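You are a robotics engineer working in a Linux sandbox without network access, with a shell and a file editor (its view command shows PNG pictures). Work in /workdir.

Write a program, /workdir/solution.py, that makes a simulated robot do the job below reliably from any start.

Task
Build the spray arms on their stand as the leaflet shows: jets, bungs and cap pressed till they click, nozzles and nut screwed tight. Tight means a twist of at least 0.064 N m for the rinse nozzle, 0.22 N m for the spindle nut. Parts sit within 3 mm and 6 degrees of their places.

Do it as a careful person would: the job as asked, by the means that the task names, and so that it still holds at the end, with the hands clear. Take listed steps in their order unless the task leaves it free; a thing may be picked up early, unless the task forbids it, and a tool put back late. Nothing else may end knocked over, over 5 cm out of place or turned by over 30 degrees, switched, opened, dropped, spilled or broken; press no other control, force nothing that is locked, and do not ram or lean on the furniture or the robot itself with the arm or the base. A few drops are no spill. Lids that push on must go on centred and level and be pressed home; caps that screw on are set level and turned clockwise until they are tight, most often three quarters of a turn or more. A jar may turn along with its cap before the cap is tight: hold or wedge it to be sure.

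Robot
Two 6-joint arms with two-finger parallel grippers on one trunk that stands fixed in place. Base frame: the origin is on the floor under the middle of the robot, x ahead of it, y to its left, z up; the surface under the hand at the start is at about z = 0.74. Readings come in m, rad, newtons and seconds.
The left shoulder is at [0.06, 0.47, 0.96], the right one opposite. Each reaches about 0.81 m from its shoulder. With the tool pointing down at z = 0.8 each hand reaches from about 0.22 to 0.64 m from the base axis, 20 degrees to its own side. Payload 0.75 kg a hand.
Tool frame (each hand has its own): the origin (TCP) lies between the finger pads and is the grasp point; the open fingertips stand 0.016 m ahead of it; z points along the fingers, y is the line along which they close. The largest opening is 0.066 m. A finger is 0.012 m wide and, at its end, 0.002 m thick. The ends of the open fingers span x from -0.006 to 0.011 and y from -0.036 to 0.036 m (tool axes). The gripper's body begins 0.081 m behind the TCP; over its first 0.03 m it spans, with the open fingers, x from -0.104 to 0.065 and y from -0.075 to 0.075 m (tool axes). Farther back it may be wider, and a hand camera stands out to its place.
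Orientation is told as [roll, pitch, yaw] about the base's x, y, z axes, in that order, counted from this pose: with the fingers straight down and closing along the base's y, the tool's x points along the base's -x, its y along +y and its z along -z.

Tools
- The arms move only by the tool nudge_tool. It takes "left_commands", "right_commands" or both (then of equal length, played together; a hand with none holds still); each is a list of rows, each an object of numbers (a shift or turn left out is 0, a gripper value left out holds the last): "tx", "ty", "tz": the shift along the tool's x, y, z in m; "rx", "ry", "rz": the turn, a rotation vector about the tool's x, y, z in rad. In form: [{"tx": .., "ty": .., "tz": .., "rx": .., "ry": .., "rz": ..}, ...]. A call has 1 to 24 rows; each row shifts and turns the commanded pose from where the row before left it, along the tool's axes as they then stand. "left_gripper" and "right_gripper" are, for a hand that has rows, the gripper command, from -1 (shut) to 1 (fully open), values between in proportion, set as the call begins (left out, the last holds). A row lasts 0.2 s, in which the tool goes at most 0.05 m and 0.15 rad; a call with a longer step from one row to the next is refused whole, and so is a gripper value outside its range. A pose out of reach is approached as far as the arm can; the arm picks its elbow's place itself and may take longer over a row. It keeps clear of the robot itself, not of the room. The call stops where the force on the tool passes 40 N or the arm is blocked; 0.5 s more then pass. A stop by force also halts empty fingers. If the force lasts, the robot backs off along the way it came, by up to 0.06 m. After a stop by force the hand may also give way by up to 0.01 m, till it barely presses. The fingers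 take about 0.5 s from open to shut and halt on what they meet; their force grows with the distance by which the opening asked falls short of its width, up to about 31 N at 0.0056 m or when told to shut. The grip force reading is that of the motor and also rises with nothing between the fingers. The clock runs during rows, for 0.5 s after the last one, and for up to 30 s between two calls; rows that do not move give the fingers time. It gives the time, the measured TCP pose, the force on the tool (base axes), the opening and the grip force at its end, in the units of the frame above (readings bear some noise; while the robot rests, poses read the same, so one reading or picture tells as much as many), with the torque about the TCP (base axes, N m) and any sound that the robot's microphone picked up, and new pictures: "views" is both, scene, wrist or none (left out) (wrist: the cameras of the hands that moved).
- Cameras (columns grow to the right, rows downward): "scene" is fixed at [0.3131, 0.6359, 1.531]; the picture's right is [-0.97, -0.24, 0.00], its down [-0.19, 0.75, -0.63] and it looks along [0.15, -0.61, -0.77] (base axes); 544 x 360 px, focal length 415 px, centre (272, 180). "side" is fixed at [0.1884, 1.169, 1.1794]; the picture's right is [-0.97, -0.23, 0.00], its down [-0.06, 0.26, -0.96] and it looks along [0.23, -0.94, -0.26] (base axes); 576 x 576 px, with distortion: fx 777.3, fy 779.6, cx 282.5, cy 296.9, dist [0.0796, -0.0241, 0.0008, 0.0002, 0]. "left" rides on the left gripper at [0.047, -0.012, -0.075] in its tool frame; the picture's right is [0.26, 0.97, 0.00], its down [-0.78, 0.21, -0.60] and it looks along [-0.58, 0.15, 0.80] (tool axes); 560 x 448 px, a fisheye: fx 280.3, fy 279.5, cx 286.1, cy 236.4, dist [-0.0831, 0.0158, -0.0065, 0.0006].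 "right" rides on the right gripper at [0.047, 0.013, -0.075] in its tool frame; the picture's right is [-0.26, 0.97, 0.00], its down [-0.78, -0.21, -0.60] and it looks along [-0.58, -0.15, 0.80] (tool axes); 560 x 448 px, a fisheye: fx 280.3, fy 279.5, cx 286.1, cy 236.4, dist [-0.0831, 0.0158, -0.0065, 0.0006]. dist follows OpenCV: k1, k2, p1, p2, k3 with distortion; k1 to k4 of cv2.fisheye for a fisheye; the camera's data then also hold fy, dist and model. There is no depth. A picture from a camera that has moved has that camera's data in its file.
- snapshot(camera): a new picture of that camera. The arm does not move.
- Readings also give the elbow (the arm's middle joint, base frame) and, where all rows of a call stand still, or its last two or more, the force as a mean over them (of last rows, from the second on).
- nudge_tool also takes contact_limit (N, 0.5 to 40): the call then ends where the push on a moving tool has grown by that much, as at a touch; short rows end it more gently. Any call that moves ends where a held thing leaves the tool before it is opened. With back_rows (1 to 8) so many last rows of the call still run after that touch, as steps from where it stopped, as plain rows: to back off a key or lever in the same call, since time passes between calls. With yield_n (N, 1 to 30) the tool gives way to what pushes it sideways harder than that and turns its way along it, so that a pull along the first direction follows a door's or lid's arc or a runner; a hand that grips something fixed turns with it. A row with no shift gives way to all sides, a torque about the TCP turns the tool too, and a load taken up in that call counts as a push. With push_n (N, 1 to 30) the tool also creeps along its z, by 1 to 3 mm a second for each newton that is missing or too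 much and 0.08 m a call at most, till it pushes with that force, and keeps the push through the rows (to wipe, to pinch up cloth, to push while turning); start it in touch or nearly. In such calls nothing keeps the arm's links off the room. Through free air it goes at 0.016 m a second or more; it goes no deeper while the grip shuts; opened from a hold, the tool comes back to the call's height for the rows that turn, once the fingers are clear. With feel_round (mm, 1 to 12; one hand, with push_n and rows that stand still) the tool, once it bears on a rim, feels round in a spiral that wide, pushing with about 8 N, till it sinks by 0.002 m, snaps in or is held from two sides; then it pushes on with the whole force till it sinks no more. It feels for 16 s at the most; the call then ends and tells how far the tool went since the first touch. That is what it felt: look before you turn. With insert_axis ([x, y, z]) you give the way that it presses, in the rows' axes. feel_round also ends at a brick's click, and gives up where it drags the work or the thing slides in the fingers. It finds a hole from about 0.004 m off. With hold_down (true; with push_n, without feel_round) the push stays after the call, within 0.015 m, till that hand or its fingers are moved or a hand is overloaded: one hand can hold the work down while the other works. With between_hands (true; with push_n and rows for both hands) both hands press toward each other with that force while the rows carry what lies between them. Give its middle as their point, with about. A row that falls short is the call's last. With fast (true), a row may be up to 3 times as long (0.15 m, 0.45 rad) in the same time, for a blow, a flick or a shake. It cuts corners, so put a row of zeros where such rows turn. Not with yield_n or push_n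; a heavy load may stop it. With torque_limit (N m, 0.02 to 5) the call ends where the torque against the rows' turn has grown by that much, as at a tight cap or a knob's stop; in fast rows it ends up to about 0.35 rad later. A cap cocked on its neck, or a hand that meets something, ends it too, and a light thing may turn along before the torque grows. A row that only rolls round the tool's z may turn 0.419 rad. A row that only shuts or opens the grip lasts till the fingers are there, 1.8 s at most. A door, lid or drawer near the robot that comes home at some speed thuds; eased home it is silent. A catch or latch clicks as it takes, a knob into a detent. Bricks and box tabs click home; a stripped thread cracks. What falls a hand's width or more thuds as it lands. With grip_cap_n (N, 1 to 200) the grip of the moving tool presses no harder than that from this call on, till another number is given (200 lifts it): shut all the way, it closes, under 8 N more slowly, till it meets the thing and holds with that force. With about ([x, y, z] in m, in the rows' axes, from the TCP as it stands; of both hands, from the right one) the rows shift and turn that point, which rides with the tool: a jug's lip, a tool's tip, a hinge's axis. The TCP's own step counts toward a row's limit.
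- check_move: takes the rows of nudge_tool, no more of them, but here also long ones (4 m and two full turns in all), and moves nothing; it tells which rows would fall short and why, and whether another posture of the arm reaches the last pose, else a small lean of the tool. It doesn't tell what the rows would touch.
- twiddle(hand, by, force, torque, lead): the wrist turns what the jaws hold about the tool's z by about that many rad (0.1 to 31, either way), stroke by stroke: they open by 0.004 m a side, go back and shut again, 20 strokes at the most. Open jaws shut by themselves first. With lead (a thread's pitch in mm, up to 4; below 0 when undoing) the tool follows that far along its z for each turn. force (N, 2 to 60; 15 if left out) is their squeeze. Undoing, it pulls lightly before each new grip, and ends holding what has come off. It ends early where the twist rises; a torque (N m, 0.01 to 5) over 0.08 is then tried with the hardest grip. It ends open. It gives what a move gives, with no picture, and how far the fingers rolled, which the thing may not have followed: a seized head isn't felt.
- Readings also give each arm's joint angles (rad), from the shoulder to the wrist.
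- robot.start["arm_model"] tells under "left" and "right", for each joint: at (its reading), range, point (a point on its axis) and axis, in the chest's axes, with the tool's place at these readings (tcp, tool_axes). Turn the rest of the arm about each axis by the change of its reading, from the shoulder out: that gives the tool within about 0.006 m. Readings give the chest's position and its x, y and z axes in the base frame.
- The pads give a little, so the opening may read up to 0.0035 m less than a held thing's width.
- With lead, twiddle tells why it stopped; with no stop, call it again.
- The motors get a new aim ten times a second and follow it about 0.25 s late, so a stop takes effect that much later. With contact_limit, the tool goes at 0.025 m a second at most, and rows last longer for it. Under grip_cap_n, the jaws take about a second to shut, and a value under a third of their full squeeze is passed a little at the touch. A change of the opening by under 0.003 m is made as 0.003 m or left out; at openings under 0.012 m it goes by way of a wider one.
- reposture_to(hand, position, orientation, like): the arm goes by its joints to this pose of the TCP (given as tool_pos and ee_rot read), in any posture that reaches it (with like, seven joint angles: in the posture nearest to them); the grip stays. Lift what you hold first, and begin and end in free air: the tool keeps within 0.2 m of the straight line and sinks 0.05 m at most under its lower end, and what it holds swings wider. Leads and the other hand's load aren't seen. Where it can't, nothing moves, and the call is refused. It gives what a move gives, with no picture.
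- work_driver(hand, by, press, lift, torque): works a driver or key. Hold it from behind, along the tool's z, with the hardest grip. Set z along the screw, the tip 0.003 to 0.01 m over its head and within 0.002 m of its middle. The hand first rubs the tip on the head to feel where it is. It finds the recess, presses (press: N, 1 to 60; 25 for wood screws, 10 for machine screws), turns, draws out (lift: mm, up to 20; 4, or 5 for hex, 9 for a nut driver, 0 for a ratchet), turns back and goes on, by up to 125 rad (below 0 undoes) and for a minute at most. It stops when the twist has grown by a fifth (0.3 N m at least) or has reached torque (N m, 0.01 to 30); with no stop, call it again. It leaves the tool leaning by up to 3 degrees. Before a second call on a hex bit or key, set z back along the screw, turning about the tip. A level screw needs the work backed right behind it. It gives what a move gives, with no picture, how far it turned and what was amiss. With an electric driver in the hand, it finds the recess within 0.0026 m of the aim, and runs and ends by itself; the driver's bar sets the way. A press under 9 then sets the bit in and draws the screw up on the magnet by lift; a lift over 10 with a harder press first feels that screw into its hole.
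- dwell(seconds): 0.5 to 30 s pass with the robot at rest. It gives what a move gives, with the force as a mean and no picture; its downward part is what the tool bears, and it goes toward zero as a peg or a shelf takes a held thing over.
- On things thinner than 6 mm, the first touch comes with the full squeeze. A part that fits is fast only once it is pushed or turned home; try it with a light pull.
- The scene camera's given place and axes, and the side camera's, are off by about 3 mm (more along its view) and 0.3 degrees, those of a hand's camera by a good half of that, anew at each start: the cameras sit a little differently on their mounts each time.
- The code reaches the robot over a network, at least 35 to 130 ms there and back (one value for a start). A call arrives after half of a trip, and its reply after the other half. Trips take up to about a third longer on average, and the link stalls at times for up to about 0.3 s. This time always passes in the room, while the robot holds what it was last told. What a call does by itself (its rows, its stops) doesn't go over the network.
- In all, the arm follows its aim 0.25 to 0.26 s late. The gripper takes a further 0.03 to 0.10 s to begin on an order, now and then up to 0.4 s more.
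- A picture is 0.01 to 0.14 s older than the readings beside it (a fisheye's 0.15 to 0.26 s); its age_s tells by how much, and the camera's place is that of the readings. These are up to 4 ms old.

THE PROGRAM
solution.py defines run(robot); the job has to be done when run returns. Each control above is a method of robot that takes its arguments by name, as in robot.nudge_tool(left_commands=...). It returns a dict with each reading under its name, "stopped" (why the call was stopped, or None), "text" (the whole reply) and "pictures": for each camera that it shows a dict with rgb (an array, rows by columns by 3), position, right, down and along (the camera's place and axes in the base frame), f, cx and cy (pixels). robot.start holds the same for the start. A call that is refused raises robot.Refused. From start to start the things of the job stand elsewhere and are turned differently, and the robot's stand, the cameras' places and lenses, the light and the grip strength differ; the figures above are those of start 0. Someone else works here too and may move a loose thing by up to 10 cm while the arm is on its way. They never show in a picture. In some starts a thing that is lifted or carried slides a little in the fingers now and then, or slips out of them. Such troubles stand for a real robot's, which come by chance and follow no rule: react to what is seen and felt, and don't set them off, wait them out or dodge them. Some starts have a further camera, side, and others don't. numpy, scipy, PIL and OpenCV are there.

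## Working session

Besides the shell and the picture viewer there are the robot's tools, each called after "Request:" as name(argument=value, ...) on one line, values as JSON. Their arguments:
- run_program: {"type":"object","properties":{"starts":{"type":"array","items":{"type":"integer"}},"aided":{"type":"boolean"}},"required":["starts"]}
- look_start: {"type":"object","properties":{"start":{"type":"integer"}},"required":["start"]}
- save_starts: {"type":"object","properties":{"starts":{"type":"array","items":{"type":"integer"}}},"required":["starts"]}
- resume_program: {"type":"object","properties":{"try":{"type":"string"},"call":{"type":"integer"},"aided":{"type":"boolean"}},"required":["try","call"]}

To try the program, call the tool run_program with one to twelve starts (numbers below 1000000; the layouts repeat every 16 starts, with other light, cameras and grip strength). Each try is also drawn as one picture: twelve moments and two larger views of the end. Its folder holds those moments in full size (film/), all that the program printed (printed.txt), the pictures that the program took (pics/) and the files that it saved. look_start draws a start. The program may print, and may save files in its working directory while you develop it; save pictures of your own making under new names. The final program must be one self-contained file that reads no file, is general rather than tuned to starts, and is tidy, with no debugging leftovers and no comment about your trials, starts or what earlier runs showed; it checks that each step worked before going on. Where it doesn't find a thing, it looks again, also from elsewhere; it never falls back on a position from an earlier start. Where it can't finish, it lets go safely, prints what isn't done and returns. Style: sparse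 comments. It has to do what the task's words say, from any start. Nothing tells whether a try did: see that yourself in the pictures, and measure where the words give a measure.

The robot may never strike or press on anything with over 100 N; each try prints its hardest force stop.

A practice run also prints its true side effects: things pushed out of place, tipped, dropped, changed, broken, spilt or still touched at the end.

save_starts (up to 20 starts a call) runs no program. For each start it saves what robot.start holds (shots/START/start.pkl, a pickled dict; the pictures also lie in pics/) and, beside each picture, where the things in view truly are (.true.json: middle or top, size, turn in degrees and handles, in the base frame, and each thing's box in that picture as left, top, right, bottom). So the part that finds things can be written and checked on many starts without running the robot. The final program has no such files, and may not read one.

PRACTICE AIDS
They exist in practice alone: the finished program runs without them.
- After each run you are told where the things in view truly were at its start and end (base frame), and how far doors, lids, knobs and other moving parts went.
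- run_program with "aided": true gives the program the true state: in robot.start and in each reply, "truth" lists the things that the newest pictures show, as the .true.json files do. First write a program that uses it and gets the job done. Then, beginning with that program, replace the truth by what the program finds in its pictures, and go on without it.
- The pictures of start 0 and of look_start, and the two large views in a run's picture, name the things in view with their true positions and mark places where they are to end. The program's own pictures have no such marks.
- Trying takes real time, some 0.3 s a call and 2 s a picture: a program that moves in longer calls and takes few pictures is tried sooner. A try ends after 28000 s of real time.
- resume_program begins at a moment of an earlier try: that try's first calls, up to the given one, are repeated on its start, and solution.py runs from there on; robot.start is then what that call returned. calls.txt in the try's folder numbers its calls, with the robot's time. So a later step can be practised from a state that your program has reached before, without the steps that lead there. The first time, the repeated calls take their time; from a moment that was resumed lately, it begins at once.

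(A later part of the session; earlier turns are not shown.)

```bash
cd /workdir && cat src/c_eye.py src/h_look.py
```

```text
FINGER = [np.array(piece) * MM for piece in (
    [(8.4, 0, 15.7), (-1.6, 0, 15.7), (8.4, 2.2, 15.7), (-1.6, 2.2, 15.7), (-26.5, 7, -54), (-26.5, 24, -54),
     (18.5, 5.4, -36), (17.5, 22.5, -31), (19, 6, -62), (19, 24, -62)],
    [(x, y, z) for y in (5.5, 24.5) for x, z in ((18, -35), (23, -39.5), (25.5, -45), (25, -52), (20, -58), (20, -85),
                                                   (-25, -85), (-25, -60))])]


class Eye:
    """A picture and its camera, whose pose is T. room tells each pixel's distance from what the camera can't see."""

    def __init__(self, picture, T):
        self.rgb, self.T = picture["rgb"], T
        self.k = picture["dist"] if picture.get("model") == "fisheye" else None
        self.f = np.array([picture["f"], picture.get("fy", picture["f"])])
        self.c = np.array([picture["cx"], picture["cy"]])
        self.size = np.array(self.rgb.shape[1::-1])
        tone = cv2.GaussianBlur(255 * ((self.rgb.astype(np.float32) + 6) / 261) ** 0.7, (0, 0), 0.6)
        self.tone = np.round(tone).astype(np.uint8)
        self.distances = None
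        self.mask([])

    def mask(self, solids):
        """Shuts out the picture's rim and convex solids, given by their corners in the camera's frame."""
        seen = np.full(self.rgb.shape[:2], self.k is None, np.uint8)
        cv2.circle(seen, np.round(self.c).astype(int).tolist(), int(0.985 * self.f[0]), 1, -1)
        seen[:2], seen[-2:], seen[:, :2], seen[:, -2:] = 0, 0, 0, 0
        t = np.linspace(0, 1, 12, endpoint=False)[None, :, None]
        for C in solids:
            C = C / np.maximum(C[:, 2:], 2 * MM) * (1, 1, 0) + EZ
            hull = unit(C[cv2.convexHull(C[:, :2].astype(np.float32), returnPoints=False)[:, 0]])
            outline = (hull[:, None] * (1 - t) + np.roll(hull, -1, 0)[:, None] * t).reshape(-1, 3)
            cv2.fillPoly(seen, [np.round(self.pixels(outline)).astype(np.int32)], 0)
        self.room = np.minimum(cv2.distanceTransform(seen, cv2.DIST_L2, 3), 255).astype(np.uint8)

    def pixels(self, C):
        if self.k is None:
            return C[..., :2] / np.maximum(C[..., 2:], MM) * self.f + self.c
        r = np.hypot(C[..., 0], C[..., 1]) + 1e-12
        t = np.arctan2(r, C[..., 2])
        return C[..., :2] * (t * self.stretch(np.minimum(t, 1.5)) / r)[..., None] * self.f + self.c

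    def stretch(self, t):
        t2, k = t * t, self.k
        return 1 + t2 * (k[0] + t2 * (k[1] + t2 * (k[2] + t2 * k[3])))

    def project(self, P):
        return self.pixels(apply(inv(self.T), np.atleast_2d(P)))

    def rays(self, uv):
        d = (np.atleast_2d(uv) - self.c) / self.f
        r = np.hypot(d[:, 0], d[:, 1]) + 1e-12
        t = np.arctan(r)
        for _ in range(0 if self.k is None else 8):
            t = r / self.stretch(np.minimum(t, 1.5))
        return np.c_[d * (np.sin(t) / r)[:, None], np.cos(t)]

    def on_level(self, uv, z):
        d = self.rays(uv) @ self.T[:3, :3].T
        return self.T[:3, 3] + d * ((z - self.T[2, 3]) / np.minimum(d[:, 2], -1e-3))[:, None]

    @staticmethod
    def sample(image, uv):
        uv = np.asarray(uv, np.float32)
        found = cv2.remap(image, uv.reshape(len(uv), -1, 2), None, cv2.INTER_LINEAR)
        return found.reshape(uv.shape[:-1] + image.shape[2:]).astype(np.float32)

    def clear(self, uv, margin=3.0):
        return self.sample(self.room, uv) > margin if len(uv) else np.zeros(0, bool)

    def edge_distances(self):
        """For eight edge directions, each pixel's distance in tenths from the nearest such edge."""
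        if self.distances is None:
            smooth = cv2.GaussianBlur(self.tone.astype(np.float32), (0, 0), 0.8)
            gx, gy = cv2.Sobel(smooth, cv2.CV_32F, 1, 0), cv2.Sobel(smooth, cv2.CV_32F, 0, 1)
            best = (gx * gx + gy * gy).argmax(2)[..., None]
            gx, gy = (np.take_along_axis(g, best, 2)[..., 0] for g in (gx, gy))
            edge = cv2.Canny(gx.astype(np.int16), gy.astype(np.int16), 22, 48, L2gradient=True) > 0
            edge &= self.room > 2
            angle = np.arctan2(gy, gx)
            self.distances = np.zeros((8,) + edge.shape, np.uint8)
            for k in range(8):
                free = np.ones(edge.shape, np.uint8)
                free[edge] = np.abs(wrap(angle[edge] - k * np.pi / 8, np.pi)) > 0.3
                self.distances[k] = np.minimum(10 * cv2.distanceTransform(free, cv2.DIST_L2, 3), 255)
        return self.distances

    def crossings(self, uv, normal, reach):
        """Offsets along the normals at which the colour changes most, and how strongly."""
        s = np.arange(-reach - 1, reach + 1.01, 0.5)
        line = uv[:, None] + normal[:, None] * s[None, :, None]
        side = (normal[:, ::-1] * (-1, 1))[:, None]
        profile = sum(self.sample(self.tone, line + k * side) for k in (-1, 0, 1)) / 3
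        g = norm(profile[:, 2:] - profile[:, :-2], axis=2)
        a, b, c = g[:, :-2], g[:, 1:-1], g[:, 2:]
        peak = np.where((b >= a) & (b > c) & (self.sample(self.room, line[:, 2:-2]) > 1.5), b, 0)
        top = np.argsort(-peak, 1)[:, :3]
        offset = s[2:-2] + 0.25 * (a - c) / np.minimum(a - 2 * b + c, -1e-6)
        return np.take_along_axis(offset, top, 1), np.take_along_axis(peak, top, 1)


class Sight:
    """The visible edges of a shape in a picture; pose(x) is the shape's pose in the camera's frame."""

    def __init__(self, eye, shape, pose, covers=lambda x: ()):
        self.eye, self.shape, self.pose, self.covers = eye, shape, pose, covers

    def select(self, x):
        T = self.pose(x)
        origin = inv(T)[:3, 3]
        P, D, W = self.shape.edges(origin)
        C = apply(T, P)
        uv = self.eye.pixels(C)
        keep = self.eye.clear(uv) & (C[:, 2] > 5 * MM)
        keep[keep] = ~self.shape.hides(origin, P[keep])
        for shape, U in self.covers(x):
            U = inv(U)
            keep[keep] = ~shape.hides(U[:3, 3], apply(U, C[keep]), 0.6 * MM)
        t = self.eye.pixels(apply(T, P + 1e-4 * D)) - uv
        keep &= norm(t, axis=1) * norm(C, axis=1) > 0.15 * 1e-4 * self.eye.f[0]
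        self.P, self.weight, self.normal = P[keep], W[keep], unit(t[keep])[:, ::-1] * (1, -1)
        return len(self.P)

    def pixels(self, x):
        return self.eye.pixels(apply(self.pose(x), self.P))

    def slopes(self, x, steps):
        uv = self.pixels(x)
        return uv, np.stack([(self.pixels(x + d) - uv) / norm(d) for d in np.diag(steps)], 2)


class Fit:
    """Lays the edges of shapes on pictures. The unknowns x start at zero and have the given spread."""

    def __init__(self, sights, spread):
        self.sights = sights
        self.prior = np.diag(np.square(spread)) if np.ndim(spread) == 1 else spread
        self.steps = np.full(len(self.prior), 1e-5)
        self.x = np.zeros(len(self.prior))
        self.cov, self.share, self.count, self.rms = self.prior, 0.0, 0, np.inf

    def search(self, rounds=2, tries=2500):
        """Rough search over the whole spread."""
        rng = np.random.default_rng(0)
        information = np.linalg.inv(self.prior)
        root = np.linalg.cholesky(self.prior)
        for k in range(rounds):
            terms = []
            for s in self.sights:
                if s.select(self.x):
                    pick = rng.permutation(len(s.P))[:160]
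                    uv, J = s.slopes(self.x, self.steps)
                    bins = np.round(np.arctan2(s.normal[:, 1], s.normal[:, 0]) * 8 / np.pi).astype(int) % 8
                    terms.append((s.eye, uv[pick], J[pick].astype(np.float32), bins[pick],
                                  s.weight[pick] * len(s.P) / len(pick)))
            if not terms:
                return self
            total = sum(t[4].sum() for t in terms)
            X = self.x + rng.standard_normal((tries, len(self.x))) @ root.T * (1.0 if k == 0 else 0.35)
            X[0] = self.x
            for cap in (9, 6, 4, 3, 2.5):
                cost = 0.0015 * np.einsum("ij,jk,ik->i", X, information, X)
                for eye, uv, J, bins, weight in terms:
                    at = uv[:, :, None] + 0.5 + J @ (X - self.x).T.astype(np.float32)
                    u = np.clip(at[:, 0], 0, eye.size[0] - 1).astype(int)
                    v = np.clip(at[:, 1], 0, eye.size[1] - 1).astype(int)
                    d = np.minimum(eye.edge_distances()[bins[:, None], v, u] / (10 * cap), 1)
                    cost = cost + weight @ np.where(eye.room[v, u] > 2, d, 0.75) / total
                best = X[np.argsort(cost)[:25]]
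                local = np.cov(best.T) + 0.002 * self.prior
                noise = rng.standard_normal((tries // 3, len(self.x))) @ np.linalg.cholesky(np.atleast_2d(local)).T
                X = np.vstack([best, best[rng.integers(0, 25, len(noise))] + 0.4 * noise])
            self.x = best[0]
        return self

    def refine(self, reaches=(5, 3, 2)):
        information = np.linalg.inv(self.prior)
        for reach in reaches:
            seen = [s for s in self.sights if s.select(self.x)]
            if not seen:
                self.share, self.count = 0.0, 0
                return self
            found = []
            for s in seen:
                uv, J = s.slopes(self.x, self.steps)
                found.append((np.einsum("ij,ijk->ik", s.normal, J), s.weight, *s.eye.crossings(uv, s.normal, reach)))
            J, weight, offset, strength = (np.concatenate(part) for part in zip(*found))
            rows, step = np.arange(len(J)), np.zeros(len(self.x))
            for scale in np.geomspace(0.7 * reach, max(0.22 * reach, 0.5), 5):
                miss = offset - (J @ step)[:, None]
                pick = (np.minimum(strength, 60) / (1 + (miss / scale) ** 2)).argmax(1)
                r, g = miss[rows, pick], strength[rows, pick]
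                w = weight * np.clip((g - 3) / 12, 0, 1) / (1 + (r / scale) ** 2) ** 2 / max(scale, 0.8) ** 2
                H = J.T @ (J * w[:, None]) + information
                step = step + np.linalg.solve(H, J.T @ (w * r) - information @ (self.x + step))
            self.x = self.x + step
            hit = (np.abs(r) < 1.0) & (g > 5)
            self.cov, self.count = np.linalg.inv(H), int(hit.sum())
            self.share = float(weight @ hit / weight.sum())
            self.rms = float(np.sqrt(np.mean(r[hit] ** 2))) if hit.any() else np.inf
            self.hits = np.split(hit, np.cumsum([len(s.P) for s in seen])[:-1])
            for s, h in zip(seen, self.hits):
                s.hit = h
        return self


def sheet(xs, ys, z):
    return np.stack(np.meshgrid(xs, ys, [z], indexing="ij"), -1)[:, :, 0]


def peaks(score, size, count):
    found = np.argwhere(score == ndimage.maximum_filter(score, size))
    return [tuple(p) for p in found[np.argsort(-score[tuple(found.T)])[:count]]]


def plate_places(eyes, kind, count, cell=4 * MM):
    """Likely poses of a flat oblong that shows more of its tint than what lies round it."""
    P = sheet(np.arange(0.2, 0.9, cell), np.arange(-0.7, 0.7, cell), TABLE + kind.height + 2 * MM)
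    slope, views = 0, 1e-6
    for eye in eyes:
        uv = eye.project(P)
        colour = cv2.GaussianBlur(np.log(eye.sample(eye.rgb, uv) + 8) @ np.float32(kind.colour), (0, 0), 1.0)
        seen = cv2.erode((eye.sample(eye.room, uv) > 1).astype(np.uint8), np.ones((3, 3)))[..., None]
        g = np.stack(np.gradient(colour), -1) * seen
        slope, views = slope + g / (norm(g, axis=2, keepdims=True) + 0.015), views + seen
    slope = cv2.GaussianBlur((slope / views).astype(np.float32), (0, 0), 1.2)
    half = kind.length / 2, kind.width / 2
    best, turned = np.zeros(P.shape[:2]), np.zeros(P.shape[:2])
    for yaw in np.arange(0, np.pi / (2 if half[0] == half[1] else 1), 3 * DEG):
        score = np.zeros(P.shape[:2], np.float32)
        for k in range(4):
            out, side = along(yaw + k * np.pi / 2)[:2], along(yaw + (k + 1) * np.pi / 2)[:2]
            inward = slope @ np.float32(-out / 40)
            for s in np.linspace(-0.85, 0.85, 10):
                offset = out * half[k % 2] + s * side * half[1 - k % 2]
                score += np.roll(inward, np.round(-offset / cell).astype(int), (0, 1))
        turned[score > best] = yaw
        best = np.maximum(best, score)
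    return [flat(*P[p][:2], TABLE, turned[p]) for p in peaks(best, 15, count)]


def best_views(eyes, point, count):
    """The pictures that show the point, the nearest and steepest first."""
    def worth(eye):
        d = eye.T[:3, 3] - point
        room = eye.sample(eye.room, eye.project(point))[0] * norm(d) / eye.f[0]
        return min(room / (25 * MM), 1) * d[2] / (d @ d) * (apply(inv(eye.T), point)[2] > 0)
    return [eye for eye in sorted(eyes, key=worth)[::-1][:count] if worth(eye) > 0]


def fit_in(eyes, kind, T, spread, tries=2500):
    """Fits a thing's pose to several pictures, each of which may be off a little."""
    def pose(x):
        return moved(T @ kind.middle, x) @ inv(kind.middle)

    def sight(eye, k):
        camera = inv(eye.T)
        return Sight(eye, kind.shape, lambda x: camera @ pose(x[:6] + np.r_[x[k:k + 2], 0, 0, 0, 0]))

    play = [0.7 * MM if len(eyes) > 1 else 1e-6] * 2 * len(eyes)
    fit = Fit([sight(eye, 6 + 2 * k) for k, eye in enumerate(eyes)], np.r_[spread, play]).search(tries=tries).refine()
    fit.T = pose(fit.x[:6])
    return fit


def ramp(v, low, high):
    return np.clip((v - low) * (1 / (high - low)), 0, 1)


def colour_gain(seen):
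    """The gain for each colour that gives the stand's plate its usual look; seen pairs pictures with the stand in them."""
    P = np.stack(grid(*[np.linspace(-0.1, 0.1, 15)] * 2, [6 * MM]), 1)
    spots = [(eye, eye.project(apply(stand.T, P))) for eye, stand in seen]
    found = np.vstack([eye.sample(eye.rgb, uv)[eye.clear(uv)] for eye, uv in spots])
    return (np.array([130, 140, 146]) / (np.median(found, 0) + 8)).astype(np.float32)


def likeness(colours, rgb, gain):
    """How much each pixel looks like each of the named colours, from 0 to 1."""
    r, g, b = (np.log((rgb[..., k] + 8) * gain[k]) for k in range(3))
    red, yellow, glare = r - g, g - b, ramp(rgb[..., 1], 228, 250)
    grey = ramp(r - b, 0.28, 0.16) * ramp(r - b, -0.1, -0.03) * ramp(np.abs(red), 0.2, 0.1)
    rules = {
        "blue": lambda: ramp(b - r, 0.25, 0.6) * ramp(yellow, -0.1, -0.25),
        "red": lambda: ramp(red, 0.4, 0.7),
        "brass": lambda: ramp(yellow, 0.3, 0.55) * ramp(red, -0.15, -0.05) * ramp(red, 0.6, 0.45),
        "black": lambda: (ramp(r - b, 0.42, 0.28) * ramp(r - b, -0.1, -0.03) * ramp(np.abs(red), 0.22, 0.14)
                          * ramp(g + r - b, 5.35, 5.15) * (1 - glare)),
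        "grey": lambda: np.maximum(grey, glare * ramp(yellow, 0.15, 0.08)),
        "white": lambda: np.maximum(grey * ramp(g, 4.85, 5.1), glare * ramp(yellow, 0.15, 0.08)),
        "wood": lambda: np.maximum(ramp(yellow, 0.09, 0.16) * ramp(g, 4.1, 4.4), 0.8 * ramp(rgb[..., 1], 246, 252))}
    return [rules[colour]() for colour in colours]


def weights(eye, P):
    """Where a sheet of points lies in the picture, and how well it is seen there."""
    uv, d = eye.project(P[::4, ::4]), eye.T[:3, 3] - P[::4, ::4]
    coarse = np.float32(np.dstack([uv, (0.2 * d[..., 2] / (d * d).sum(-1)) ** 2]))
    fine = cv2.warpAffine(coarse, np.eye(2, 3) * 4, P.shape[1::-1], borderMode=cv2.BORDER_REPLICATE)
    return fine[..., :2], fine[..., 2] * (eye.sample(eye.room, fine[..., :2]) > 3)


def chart(eyes, P, colours):
    """The likeness of a sheet of points to each colour, as a mean over the pictures, and how well they are seen."""
    total, weight = np.zeros((len(colours),) + P.shape[:2], np.float32), 1e-4
    for eye in eyes:
        uv, w = weights(eye, P)
        seen, weight = w > 0.003, weight + w * (w > 0.003)
        for layer, like in zip(total, likeness(colours, eye.sample(eye.rgb, uv)[seen], eye.arm.gain)):
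            layer[seen] += w[seen] * like
    return total / weight, weight


def disc(radius, size):
    steps = np.arange(-size, size + 1)
    return np.clip(radius + 0.5 - np.hypot(*np.meshgrid(steps, steps)), 0, 1).astype(np.float32)


def blob_scores(like, radius):
    """How much each cell of a chart looks like the middle of a spot of this radius."""
    inner, outer = (disc(r, int(radius) + 7) for r in (0.9 * radius, radius + 6))
    outer -= disc(radius + 2, int(radius) + 7)
    return cv2.filter2D(like, -1, inner / inner.sum() - 0.8 * outer / outer.sum())


def circle_scores(eyes, P, kind):
    """How much the sheet looks like the rim and the bore of the kind's top."""
    cell, field, weight = P[1, 0, 0] - P[0, 0, 0], 0, 0.05
    for eye in eyes:
        uv, w = weights(eye, P)
        gx, gy = np.gradient(eye.sample(eye.tone[..., 1], uv))
        field, weight = field + w * (gx + 1j * gy) ** 2 / (gx * gx + gy * gy + 60), weight + w
    steps = np.arange(-int(kind.width / cell), int(kind.width / cell) + 1) * cell
    z = steps[:, None] + 1j * steps + 1e-9
    rims = sum(np.exp(-((np.abs(z) - d / 2) / cell) ** 2) / d for d in (kind.width, kind.bore))
    kernel, field = rims / rims.sum() * (z / np.abs(z)) ** 2, field / weight
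    return cv2.filter2D(field.real, -1, kernel.real) + cv2.filter2D(field.imag, -1, kernel.imag)


def postures(kind):
    """The ways in which a round part can rest: its attitude and the height of its middle."""
    ways = [(np.eye(3), kind.height / 2)]
    if not kind.bore:
        ways.append((spin(0, np.pi), kind.height / 2))
    if kind.height > 0.7 * kind.width:
        ways += [(spin(2, a) @ spin(1, np.pi / 2), kind.width / 2) for a in np.arange(0, 6.2, np.pi / 6)]
    return ways


def silhouette(eye, kind, T, P):
    origin = apply(inv(T), eye.T[:3, 3])
    behind = 2 * apply(inv(T), P.reshape(-1, 3)) - origin
    return np.float32(kind.shape.hides(origin, np.float32(behind)).reshape(P.shape[:2]))


def identify(eyes, kind, point, floor, known=None):
    """The best fit of a loose round part near the point, over all its postures; known is its axis as last seen."""
    reach, cell = 8, 1.25 * MM
    steps = np.arange(-22 - reach, 23 + reach) * cell
    P = sheet(point[0] + steps, point[1] + steps, floor + 10 * MM)
    cues = []
    for eye in eyes:
        uv = eye.project(P)
        cues.append((likeness([kind.colour], eye.sample(eye.rgb, uv), eye.arm.gain)[0] - 0.35) * (eye.sample(eye.room, uv) > 1))

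    def guess(R, height):
        T = frame((point[0], point[1], floor + height), R) @ inv(kind.middle)
        score = sum(cv2.matchTemplate(cue, silhouette(eye, kind, T, P[reach:-reach, reach:-reach]), cv2.TM_CCORR)
                    for eye, cue in zip(eyes, cues))
        shift = np.array(np.unravel_index(score.argmax(), score.shape)) - reach
        return score.max(), moved(T, np.r_[shift * cell * (not kind.bore or R[2, 2] < 0.5), 0, 0, 0, 0])

    def fitted(T):
        lean = (0.1, 0.1, 0.2) if abs(T[2, 2]) < 0.5 else (0.06, 0.06, 0.001)
        fit = fit_in(eyes, kind, T, (3 * MM if kind.bore else 2 * MM,) * 2 + (1.3 * MM,) + lean, 600)
        fit.cover = sum((cue * silhouette(eye, kind, fit.T, P)).sum() for eye, cue in zip(eyes, cues)) / full
        fit.score = fit.share + 0.4 * np.clip(fit.cover, -0.5, 1.5) - 0.12 * (T[2, 2] < 0.5 and not kind.stem)
        fit.score += 0.06 * (known is not None and known @ fit.T[:3, 2] > 0.8)
        return fit

    guesses = sorted((guess(*posture) for posture in postures(kind)), key=lambda g: -g[0])
    standing, lying = ([T for _, T in guesses if (abs(T[2, 2]) > 0.5) == up] for up in (True, False))
    full = 1 + 0.65 * sum((silhouette(eye, kind, standing[0], P) * (cue != 0)).sum() for eye, cue in zip(eyes, cues))
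    fits = [fitted(T) for T in standing + lying[:2]]
    if kind.stem:
        T, head = max(fits[2:], key=lambda fit: fit.score).T, frame(EZ * (kind.height + kind.stem) / 2)
        fits.append(fitted(T @ head @ frame(R=spin(0, np.pi)) @ inv(head)))
    return max(fits, key=lambda fit: fit.score)
```

```bash
cd /workdir; cat src/b_shape.py src/g_cal.py; ls; ls runs | tail -20
```

```text
class Shape:
    """A thing's edges (to fit to pictures), its solids (which hide edges) and its columns (to keep clear of)."""

    def __init__(self):
        self.points, self.tangents, self.weights = np.zeros((0, 3)), np.zeros((0, 3)), np.zeros(0)
        self.limbs, self.boxes, self.drums, self.columns = [], [], [], []

    def add(self, points, tangents, weight):
        self.points = np.vstack([self.points, points])
        self.tangents = np.vstack([self.tangents, tangents])
        self.weights = np.r_[self.weights, np.broadcast_to(weight, len(points))]

    def line(self, a, b, step=4 * MM, weight=1.0):
        a, b = np.array(a, float), np.array(b, float)
        n = max(1, int(round(norm(b - a) / step)))
        self.add(a + np.outer((np.arange(n) + 0.5) / n, b - a), np.tile(unit(b - a), (n, 1)), weight)

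    def path(self, corners, **how):
        for a, b in zip(corners, corners[1:]):
            self.line(a, b, **how)

    def circle(self, r, z, at=(0, 0), n=24, weight=1.0, arc=(0, 2 * np.pi)):
        a = arc[0] + (np.arange(n) + 0.5) * (arc[1] - arc[0]) / n
        c, s = np.cos(a), np.sin(a)
        self.add(np.c_[at[0] + r * c, at[1] + r * s, np.full(n, z)], np.c_[-s, c, 0 * a], weight)

    def drum(self, r0, z0, r1, z1, at=(0, 0), n=6, weight=1.0):
        self.drums.append((at[0], at[1], min(r0, r1), z0, z1))
        if n:
            self.limbs.append((at[0], at[1], r0, z0, r1, z1, n, weight))

    def box(self, lo, hi):
        self.boxes.append((np.minimum(lo, hi), np.maximum(lo, hi)))

    def column(self, at, half, radius, top):
        self.columns.append((at[0], at[1], 0, abs(half[0]), abs(half[1]), radius, top))

    def with_parts(self, parts):
        """A copy that also holds upright round shapes, given with their places."""
        s = Shape()
        s.boxes = self.boxes
        for shape, (x, y, z) in [(self, (0, 0, 0))] + list(parts):
            s.add(shape.points + (x, y, z), shape.tangents, shape.weights)
            s.drums += [(a + x, b + y, r, z0 + z, z1 + z) for a, b, r, z0, z1 in shape.drums]
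            s.limbs += [(a + x, b + y, r0, z0 + z, r1, z1 + z, n, w) for a, b, r0, z0, r1, z1, n, w in shape.limbs]
        return s

    def edges(self, eye):
        """Edge points, their directions and weights, as seen from the point eye."""
        P, D, W = [self.points], [self.tangents], [self.weights]
        for x, y, r0, z0, r1, z1, n, weight in self.limbs:
            d = np.hypot(eye[0] - x, eye[1] - y)
            c = (r0 + (r1 - r0) * (eye[2] - z0) / (z1 - z0)) / max(d, 1e-6)
            if abs(c) > 0.9:
                continue
            for side in (-1, 1):
                u = along(np.arctan2(eye[1] - y, eye[0] - x) + side * np.arccos(c))
                a, b = u * r0 + (x, y, z0), u * r1 + (x, y, z1)
                P.append(a + np.outer((np.arange(n) + 0.5) / n, b - a))
                D.append(np.tile(unit(b - a), (n, 1)))
                W.append(np.full(n, weight))
        return np.vstack(P), np.vstack(D), np.concatenate(W)

    def hides(self, eye, P, grow=-0.15 * MM):
        """Which of the points lie behind one of the solids."""
        d = P - eye
        d = np.where(np.abs(d) < 1e-9, 1e-9, d)
        hidden = np.zeros(len(P), bool)
        for lo, hi in self.boxes:
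            a, b = (lo - grow - eye) / d, (hi + grow - eye) / d
            t0, t1 = np.minimum(a, b).max(1), np.maximum(a, b).min(1)
            hidden |= (t0 < t1) & (t0 < 1) & (t1 > 0)
        A = d[:, 0] ** 2 + d[:, 1] ** 2
        for x, y, r, z0, z1 in self.drums:
            ox, oy = eye[0] - x, eye[1] - y
            B = ox * d[:, 0] + oy * d[:, 1]
            disc = B * B - A * (ox * ox + oy * oy - (r + grow) ** 2)
            root = np.sqrt(np.maximum(disc, 0))
            a, b = (z0 - grow - eye[2]) / d[:, 2], (z1 + grow - eye[2]) / d[:, 2]
            t0 = np.maximum((-B - root) / A, np.minimum(a, b))
            t1 = np.minimum((-B + root) / A, np.maximum(a, b))
            hidden |= (disc > 0) & (t0 < t1) & (t0 < 1) & (t1 > 0)
        return hidden


def fit_mount(arm, eyes):
    """Finds the camera's true place on the tool from the fingers' edges."""
    nominal, shape, sights = arm.mount, finger_shape(), []
    for eye in eyes:
        eye.mask([])
        for side in (-1, 1):
            finger = frame(EY * side * eye.opening / 2, np.diag([1.0, side, 1.0]))
            sights.append(Sight(eye, shape, lambda x, F=finger: inv(moved(nominal, x)) @ F))
    fit = Fit(sights, [2 * MM] * 3 + [0.002] * 3).search().refine()
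    arm.mount = moved(nominal, fit.x)
    return fit.share


def cross_matrix(v):
    return np.cross(np.eye(3), v)


class Calibration:
    """Finds both arms' joint offsets, and the places of marks that rest on the table, from sightings of these."""

    ARM = [0.025, 0.025, 0.025, 0.05, 0.05, 0.05] + [0.7 * MM] * 3 + [0.004] * 3
    NOISE = np.diag([0.6 * MM] * 3 + [0.002] * 3) ** 2

    def __init__(self, arms):
        self.arms, self.marks, self.sightings = arms, [], []
        self.x, self.mean, self.spread = np.zeros(24), np.zeros(24), np.array(self.ARM * 2)
        self.cov = np.diag(self.spread ** 2)

    def add_mark(self, thing, spread):
        self.marks.append(thing)
        place = np.r_[thing.T[:2, 3], heading(thing.T[:3, 0])]
        self.x, self.mean = np.r_[self.x, place], np.r_[self.mean, place]
        self.spread = np.r_[self.spread, spread, spread, 4 * spread]
        self.solve()

    def slopes(self, arm, q, mark):
        """The camera's pose, and how its gap to a pose that rides on the mark changes with the unknowns."""
        k, m = 12 * self.arms.index(arm), 24 + 3 * self.marks.index(mark)
        tool = arm.pose_at(q)
        camera, R = tool @ arm.mount, tool[:3, :3]
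        A = np.zeros((6, len(self.x)))
        A[:, k:k + 6] = arm.chain.jacobian(q + arm.offsets, camera[:3, 3])
        A[:3, k + 6:k + 9], A[3:, k + 9:k + 12] = R, R
        A[:3, k + 9:k + 12] = -cross_matrix(camera[:3, 3] - tool[:3, 3]) @ R
        A[:2, m:m + 2] = -np.eye(2)
        A[:, m + 2] = -np.r_[np.cross(EZ, camera[:3, 3] - mark.T[:3, 3]), EZ]
        return camera, A

    def sight(self, eye, mark, least):
        """Looks for the mark in the picture, and keeps the sighting if this share of its edges is found."""
        camera, A = self.slopes(eye.arm, eye.q, mark)
        sight = Sight(eye, mark.kind.shape, lambda x: inv(moved(camera, x)) @ mark.T)
        if sight.select(np.zeros(6)) < 80:
            return 0.0
        fit = Fit([sight], A @ self.cov @ A.T + 4 * self.NOISE).search().refine()
        if fit.share > least and fit.count > 60:
            seen = inv(mark.T) @ moved(camera, fit.x)
            self.sightings.append((eye.arm, eye.q, mark, seen, np.linalg.inv(fit.cov + self.NOISE)))
        return fit.share

    def knows(self, arm):
        return sum(sighting[0] is arm for sighting in self.sightings) > 1

    def solve(self, eyes=()):
        """Updates the arms, the marks and the camera poses of the pictures."""
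        for k in range(3):
            H = np.diag(self.spread ** -2.0)
            b = H @ (self.mean - self.x)
            self.misses = []
            for arm, q, mark, seen, W in self.sightings:
                camera, A = self.slopes(arm, q, mark)
                r = gap(mark.T @ seen, camera)
                self.misses.append(np.sqrt(r @ W @ r))
                W = W / (1 + (self.misses[-1] / 6) ** 2 * (k > 0))
                H, b = H + A.T @ W @ A, b + A.T @ W @ r
            self.cov = np.linalg.inv(H)
            self.x += self.cov @ b
            for arm, x in zip(self.arms, self.x[:24].reshape(2, 12)):
                arm.offsets, arm.trim = x[:6].copy(), moved(np.eye(4), x[6:])
            for mark, x in zip(self.marks, self.x[24:].reshape(-1, 3)):
                mark.T = flat(x[0], x[1], TABLE, x[2])
        for eye in eyes:
            eye.T = eye.arm.pose_at(eye.q) @ eye.arm.mount
an1.py
an2.py
an3.py
an4.py
an5.py
an6.py
build.py
c1.py
c2.py
c3.py
c4.py
cal1.py
cal2.py
cal3.py
cal4.py
cal5.py
cal6.py
cal7.py
cal8.py
calib0.pkl
calib13.pkl
calib9.pkl
dev.py
exp
feas.py
fing.pkl
fing.py
fing2.py
fing3.py
geo.py
kin.py
ld.py
mont.py
old
p1.py
pics
plot.py
poses.pkl
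runs
shots
solution.py
src
start0
t1.py
t10.py
t11.py
t12.py
t13.py
t2.py
t3.py
t4.py
t5.py
t6.py
t7.py
t8.py
t9.py
tr.py
und.py
v
vis0.py
zoom.py
024_start20
024_start21
024_start22
024_start23
024_start24
024_start25
024_start26
024_start27
025_start1
025_start27
025_start28
025_start29
025_start30
025_start31
026_start0
026_start10
026_start4
027_start0
027_start10
027_start4
```

```bash
cd /workdir && wc -l runs/026_start*/log.txt && cut -c1-170 runs/026_start0/log.txt | head -170
```

```text
   503 runs/026_start0/log.txt
   862 runs/026_start10/log.txt
   392 runs/026_start4/log.txt
  1757 total
--- s001 call 0 t 0 cpu 1
survey   @0 0s
  stand stand(457,-42,743 t0 h-90 tr1) trays [tray(438,-327,742 t0 h-0 tr1),tray(441,241,742 t0 h1 tr1)]
  wide arm(441,294,752 t0 h0 tr1) narrow arm(438,-385,750 t0 h0 tr1) jet(328,220,750 t90 h59 tr1) jet(396,251,750 t90 h6 tr1) jet(445,226,750 t90 h19 tr1) jet(467,182,755
--- s002 call 26 t 91 cpu 41
haul   @26 91s
  best_haul  [L,R] -1.58  @26 91s
    -> [R,[368,-38,807 y90 t0],[248,10,807 y82 t0]]
  fit#1 fit_stand 0.89 465 [ 0.1  0.2  0.6  2.3 -1.6 -0.1  0.2 -0.1  0.8] 
  settle [ 0.3  0.6 -0. ] -> [ 0.3  0.6 -0. ] 0
  grip 0.0 w11.8 g31 F[0. 1. 7.]
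  pull R [-120.   48.    0.] [   0.     0.  -130.6]  @29 128s
    lead [-1.8  0.4 -0.1] w12.2 g31 F[17.  5. -4.]
    lead [-8.8  3.1  0.2] w12.2 g31 F[16.  0. -6.]
    lead [-9.1  3.3  0.1] w12.2 g31 F[18. -3.  3.]
    heard None stopped stopped in row 3 (right hand): the arm was blocked; the commanded pose is now the measured one @33
    !! Trouble the right arm was stopped: stopped in row 3 (right hand): the arm was blocked; the commanded pose is now the measured one
recover   @33 134s
  grip 21.3 w22.0 g0 F[-0. -0. -1.]
--- s003 call 36 t 137 cpu 42
haul   @36 137s
  best_haul  [L,R] -1.63  @36 137s
    -> [R,[338,-29,807 y86 t0],[254,19,807 y79 t0]]
  fit#2 fit_stand 0.88 459 [ 0.1 -0.3  0.1  1.7 -2.2 -0.6 -0.3 -0.1  0.1] 
  settle [1.  1.  0.4] -> [1.  1.  0.4] 0
  grip 0.0 w11.8 g31 F[-0.  2.  6.]
  pull R [-84.  48.   0.] [   0.     0.  -122.9]  @39 142s
    lead [-1.1  1.3 -0.1] w11.8 g31 F[14. -5.  2.]
    lead [-7.5  4.9  0.2] w12.2 g30 F[ 13. -10.   8.]
    lead [-19.4  11.2   0.3] w11.8 g31 F[13. -5. -2.]
    lead [-12.1   6.7   0.1] w12.2 g31 F[ 12. -12.  -3.]
    lead [-18.4   9.5   0.3] w12.2 g31 F[ 12. -14.   2.]
    lead [-19.4  10.5   0.3] w12.2 g31 F[  9.  -8. -10.]
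    lead [-15.9   7.3   0.5] w12.2 g32 F[ 7. -9. -8.]
    lead [ 3.8 -1.8  0.3] w11.8 g31 F[-15.   1.  -3.]
    lead [ 8.3 -2.6  0.3] w11.8 g31 F[-16.  -1.  -2.]
  grip 30.0 w30.0 g0 F[1. 2. 0.]
  fit#3 fit_stand 0.90 519 [ 0.  -0.1  0.8  0.4  0.5 -0.1 -1.1 -0.8 -1.2] 
  best_haul  [L,R] -1.63  @52 160s
    -> None
  -> stand(343,-2,743 t0 h-101 tr1) strain 0.4
--- s004 call 52 t 160 cpu 44
pick R ring(438,-266,755 t0 h0 tr1) 69  @52 160s
  fit#4 pick 0.97 58 [-1.3 -0.3 -1.3  8.2 -1.4 -0. ] 
  settle [0.4 1.1 0.3] -> [ 0.6  0.6 -0.1] 3
  grip 25.0 w30.4 g30 F[ 2.  3. -1.]
  fit#5 check_held 0.81 38 [  0.5  -0.1  -0.2   0.5 -20.    0.2] 
  -> True [437,-260,795 y80 t-15] cost 0.2
place R goal ring x0 z24  @59 172s
  fit#6 check_held 0.71 34 [-0.  -0.1  0.2  0.6  7.6  0.2] 
  fit#7 fit_stand 0.90 344 [ 0.1  0.4  1.6  2.4  0.9 -0.7  0.4 -0.   1.3] 
  insert R goal ring x0 z24 [343,-3,762 y-101 t0] False  @60 177s
    settle [0.2 1.8 3.5] -> [-0.6 -0.  -1. ] 2
    -> True [ 0.8 -0.5 -1.2] [337,-1,778 y-210 t-16] w30.4 g30 F[-2. -4.  5.]
  grip 39.9 w40.3 g0 F[-0.  0.  1.]
  examine R goal ring x0 z24  @68 188s
    fit#8 fit_stand 0.84 380 [ 0.4  0.4  0.1  3.9  3.8 -0.1  0.4 -0.3 -1.8] 
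    fit#9 examine 0.87 34 [ 0.1 -0.  -1.6  4.7  4.8  0. ] 
    => filled True done True proud 0.0 [([347.0, -4.0, 768.0], 0, 160.0)]
--- s005 call 69 t 190 cpu 46
pick L wide arm(441,294,752 t0 h0 tr1) 0  @69 190s
  fit#10 pick 0.98 193 [-0.5 -0.5 -0.5 -6.8  1.1 -0.7] 
  settle [ 0.8 -0.2  1.8] -> [ 3.6 -1.4  1.2] 4
  grip 25.0 w31.9 g31 F[-3.  2.  1.]
  fit#11 check_held 0.95 169 [-0.   0.   0.5  5.7  0.4  0.4] 
  -> True [441,295,793 y1 t0] cost 0.1
place L goal wide arm x0 z32  @79 208s
  fit#12 check_held 0.90 160 [-0.1 -0.  -0.   4.4  1.1 -0.1] 
  fit#13 fit_stand 0.90 244 [-0.  -0.4  0.4 -0.5  2.8 -0.6 -0.4 -0.1  1.1] 
  insert L goal wide arm x0 z32 [343,-2,772 y-101 t0] False  @80 214s
    settle [ 1.   1.2 -3.1] -> [-0.1 -1.   1.3] 2
    -> True [ 1.1 -0.3 -0.9] [342,-2,790 y-101 t0] w31.9 g31 F[-0.  0.  2.]
  grip 41.4 w41.8 g0 F[-1.  4.  1.]
  examine L goal wide arm x0 z32  @88 225s
    fit#14 fit_stand 0.57 298 [ 0.2  0.3 -0.5 -2.1  3.4  0.   0.3 -0.1  0.9] 
    fit#15 examine 0.94 245 [ -0.3   0.   -0.9 -14.3  -4.1   0.4] 
    => filled True done True proud 0.0 [([347.0, -4.0, 781.0], 0, -101.0)]
--- s006 call 89 t 227 cpu 48
pick L jet(417,182,755 t0 h-0 tr1) 0  @89 227s
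  fit#16 pick 0.94 67 [-1.  -0.4 -0.1  2.9 -3.9  0. ] 
  settle [ 2.3 -1.7  2.3] -> [-0.7 -0.3  0.3] 2
  grip 8.0 w13.3 g31 F[-0. -1.  0.]
  fit#17 check_held 0.82 32 [-0.1 -0.1 -0.9 -0.2  3.1 -0. ] 
  -> True [418,179,800 y-40 t0] cost 0.1
place L goal jet x-104 z10  @95 239s
  fit#18 check_held 0.78 31 [-0.1  0.1  0.1 -0.  -5.6  0. ] 
  fit#19 fit_stand 0.73 277 [-0.1 -0.   0.8 -1.7  1.2 -0.1 -0.1  0.1 -0.2] [-0.2  0.3 -0.3  1.9]
  insert L goal jet x-104 z10 [362,100,781 y-101 t0] False  @96 242s
    settle [ 1.  -1.1  0.4] -> [0.5 0.7 0.7] 4
    -> True [ 0.3 -0.   1.1] [365,97,809 y-50 t-1] w13.3 g31 F[-3.  5.  4.]
  heard snap stopped None @103
  lead [ 0.1  0.1 -2. ] w13.3 g31 F[ 0.  0. 16.]
  lead [-0.   0.  -0.1] w13.7 g31 F[-1.  3.  5.]
  grip 23.2 w23.6 g0 F[-1. -0.  1.]
  examine L goal jet x-104 z10  @106 253s
    fit#20 fit_stand 0.86 386 [-0.3  0.1 -0.8 -0.5 -2.5 -0.   0.   0.3 -1.9] [-0.2 -0.2 -1.2  2. ]
    fit#21 examine 0.90 53 [ 0.   0.   0.3  4.2  0.6 -0. ] 
    => filled True done True proud 0.0 [([367.0, 98.0, 793.0], 0, 78.0)]
--- s007 call 107 t 255 cpu 51
pick L jet(367,182,755 t0 h0 tr1) 0  @107 255s
  fit#22 pick 0.87 62 [-0.7 -0.9  0.  -4.6  0.4 -0. ] 
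  settle [ 2.  -1.5  1.3] -> [0.3 0.  0.6] 1
  grip 8.0 w13.7 g31 F[-2.  1.  1.]
  fit#23 check_held 0.80 32 [-0.   0.  -0.2  1.8  7.4 -0. ] 
  -> True [368,179,800 y-70 t0] cost 0.1
place L goal jet x-72 z10  @112 265s
  fit#24 check_held 0.82 33 [-0.   0.   0.   0.6 -0.4 -0. ] 
  fit#25 fit_stand 0.90 409 [ 0.   0.  -0.4 -4.7  3.3 -0.4  0.   0.   1.1] [ 0.2  0.1 -1.5  1.7]
  insert L goal jet x-72 z10 [356,69,781 y-101 t0] False  @113 268s
    settle [ 1.7 -0.5  0.5] -> [ 0.9 -1.1  1. ] 4
    -> True [ 0.3 -0.8  0.9] [357,65,809 y-61 t0] w13.7 g30 F[-3.  5.  3.]
  heard snap stopped None @120
  lead [ 0.9 -0.3 -1.5] w13.7 g31 F[-1.  3. 20.]
  lead [0.2 0.1 0.3] w13.7 g31 F[-4.  4.  4.]
  grip 23.2 w23.6 g0 F[ 1. -0.  1.]
  examine L goal jet x-72 z10  @123 278s
    fit#26 fit_stand 0.86 516 [-0.3  0.1 -0.7 -1.  -2.4 -0.5  0.   0.3 -0.5] [-0.  -0.3 -1.2 -6.2]
    fit#27 examine 0.91 53 [-0.   0.   0.3  3.5 -2.  -0. ] 
    => filled True done True proud 0.0 [([361.0, 66.0, 793.0], 0, 100.0)]
--- s008 call 124 t 281 cpu 53
pick L jet(467,182,755 t0 h-0 tr1) 0  @124 281s
  fit#28 pick 1.00 71 [-0.9 -0.  -0.5 -4.2 -1.8 -0. ] 
  settle [ 3.9 -3.5  4.2] -> [-0.2  0.1  0.2] 4
  grip 8.0 w13.3 g30 F[-0.  1.  0.]
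  fit#29 check_held 0.90 35 [ 0.3 -0.1 -0.4  0.7  7.  -0. ] 
  -> True [468,181,801 y-40 t0] cost 0.1
place L goal jet x-40 z10  @132 294s
  fit#30 check_held 0.79 31 [-0.2  0.1  0.5 -1.   0.4  0. ] 
  fit#31 fit_stand 0.87 396 [ 0.4 -0.2  0.1 -0.7  1.  -0.1 -0.2 -0.4  1.3] [ 0.3  0.1 -1.2 -6.6]
  insert L goal jet x-40 z10 [350,37,781 y-101 t0] False  @133 298s
    settle [-0.2 -0.9  1. ] -> [ 0.6 -0.1  0.7] 4
    -> True [-0.3 -0.7  1.1] [349,33,809 y-90 t0] w13.3 g31 F[-4.  4.  1.]
  lead [ 0.  -0.2 -0.9] w13.3 g31 F[ 1. -2. 15.]
  heard snap stopped None @141
  lead [ 0.1  0.1 -1.2] w13.7 g31 F[ 2. -2. 22.]
  lead [-0.2  0.3  0.3] w13.7 g31 F[-1.  3.  1.]
  grip 23.2 w23.6 g0 F[-1.  2.  1.]
  examine L goal jet x-40 z10  @144 309s
    fit#32 fit_stand 0.85 660 [ 0.1  0.1 -0.4 -0.8  1.5  0.1  0.1 -0.   0.2] [-0.5 -0.3 -0.9  5.4]
    fit#33 examine 0.97 57 [ 0.   0.   0.1  2.3 -3.  -0. ] 
    => filled True done True proud 0.0 [([354.0, 35.0, 793.0], 0, 38.0)]
--- s009 call 145 t 312 cpu 55
pick L jet(328,220,750 t90 h59 tr1) 63  @145 312s
  fit#34 pick 0.95 76 [  1.   -1.    0.1 -18.8  11.7 -24. ] 
  settle [ 1.  -1.2  0.9] -> [-0.7 -0.1  0.1] 1
  grip 8.0 w13.7 g19 F[-1.  0.  0.]
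  fit#35 check_held 0.90 37 [-0.9 -0.1 -0.6 -3.6 21.9 -3.6] 
  -> True [334,229,789 y-123 t45] cost 1.9
place L goal jet x72 z10  @150 323s
  text left hand out of reach, approached as far as the arm can: row 12 (row 12: the arm would meet the robot's body; short by 0.005 m and 0.0 rad)
  fit#36 check_held 0.93 38 [ 0.2  0.  -0.1 -0.8 17.1 -0.8] 
  fit#37 fit_stand 0.89 491 [ 0.4 -0.6  0.4  6.3  1.   1.2 -0.6 -0.5 -4.4] [ 0.4 -0.2 -0.8  6.4]
  insert L goal jet x72 z10 [328,-73,781 y-101 t0] False  @152 332s
    text left hand out of reach, approached as far as the arm can: row 1 (row 1: the arm would meet the robot's body; short by 0.009 m and 0.017 rad)
    text left hand out of reach, approached as far as the arm can: row 1 (row 1: the arm would meet the robot's body; short by 0.01 m and 0.017 rad)
    text left hand out of reach, approached as far as the arm can: row 1 (row 1: the arm would meet the robot's body; short by 0.009 m and 0.017 rad)
    text left hand out of reach, approached as far as the arm can: row 1 (row 1: the arm would meet the robot's body; short by 0.01 m and 0.017 rad)
    settle [ -1.    2.7 -12.2] -> [ -1.3   2.8 -12.2] 4
    text left hand out of reach, approached as far as the arm can: row 1 (row 1: the arm would meet the robot's body; short by 0.009 m and 0.017 rad)
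    -> False [ 2.7  4.  72.3] [321,-73,875 y-191 t-45] w13.7 g19 F[ 2. -6. -2.]
  fit#38 check_held 0.90 37 [ 0.  -0.  -0.1  0.8 -2.2  0.7] 
  fit#39 fit_stand 0.85 523 [ 0.2 -0.2  0.4  5.8  2.3 -0.1 -0.2 -0.2 -0.5] [ 0.3 -0.2 -0.8  6.5]
  insert L goal jet x72 z10 [328,-73,781 y-101 t0] True  @160 341s
    !! Refused row 1 steps farther than a row can; nothing moved
recover   @162 346s
  set_down L [78]  @164 349s
    text left hand out of reach, approached as far as the arm can: row 18 (row 18: the arm would meet the robot's body; short by 0.003 m and 0.0 rad)
    fit#40 check_held 0.90 37 [ -0.1   0.1   0.1  -1.8 -15.9  -1.7] 
    text left hand out of reach, approached as far as the arm can: row 5 (row 5: the arm would meet the robot's body; short by 0.006 m and 0.0 rad)
    text left hand out of reach, approached as far as the arm can: row 1 (row 1: the arm would meet the robot's body; short by 0.038 m and 0.07 rad)
```

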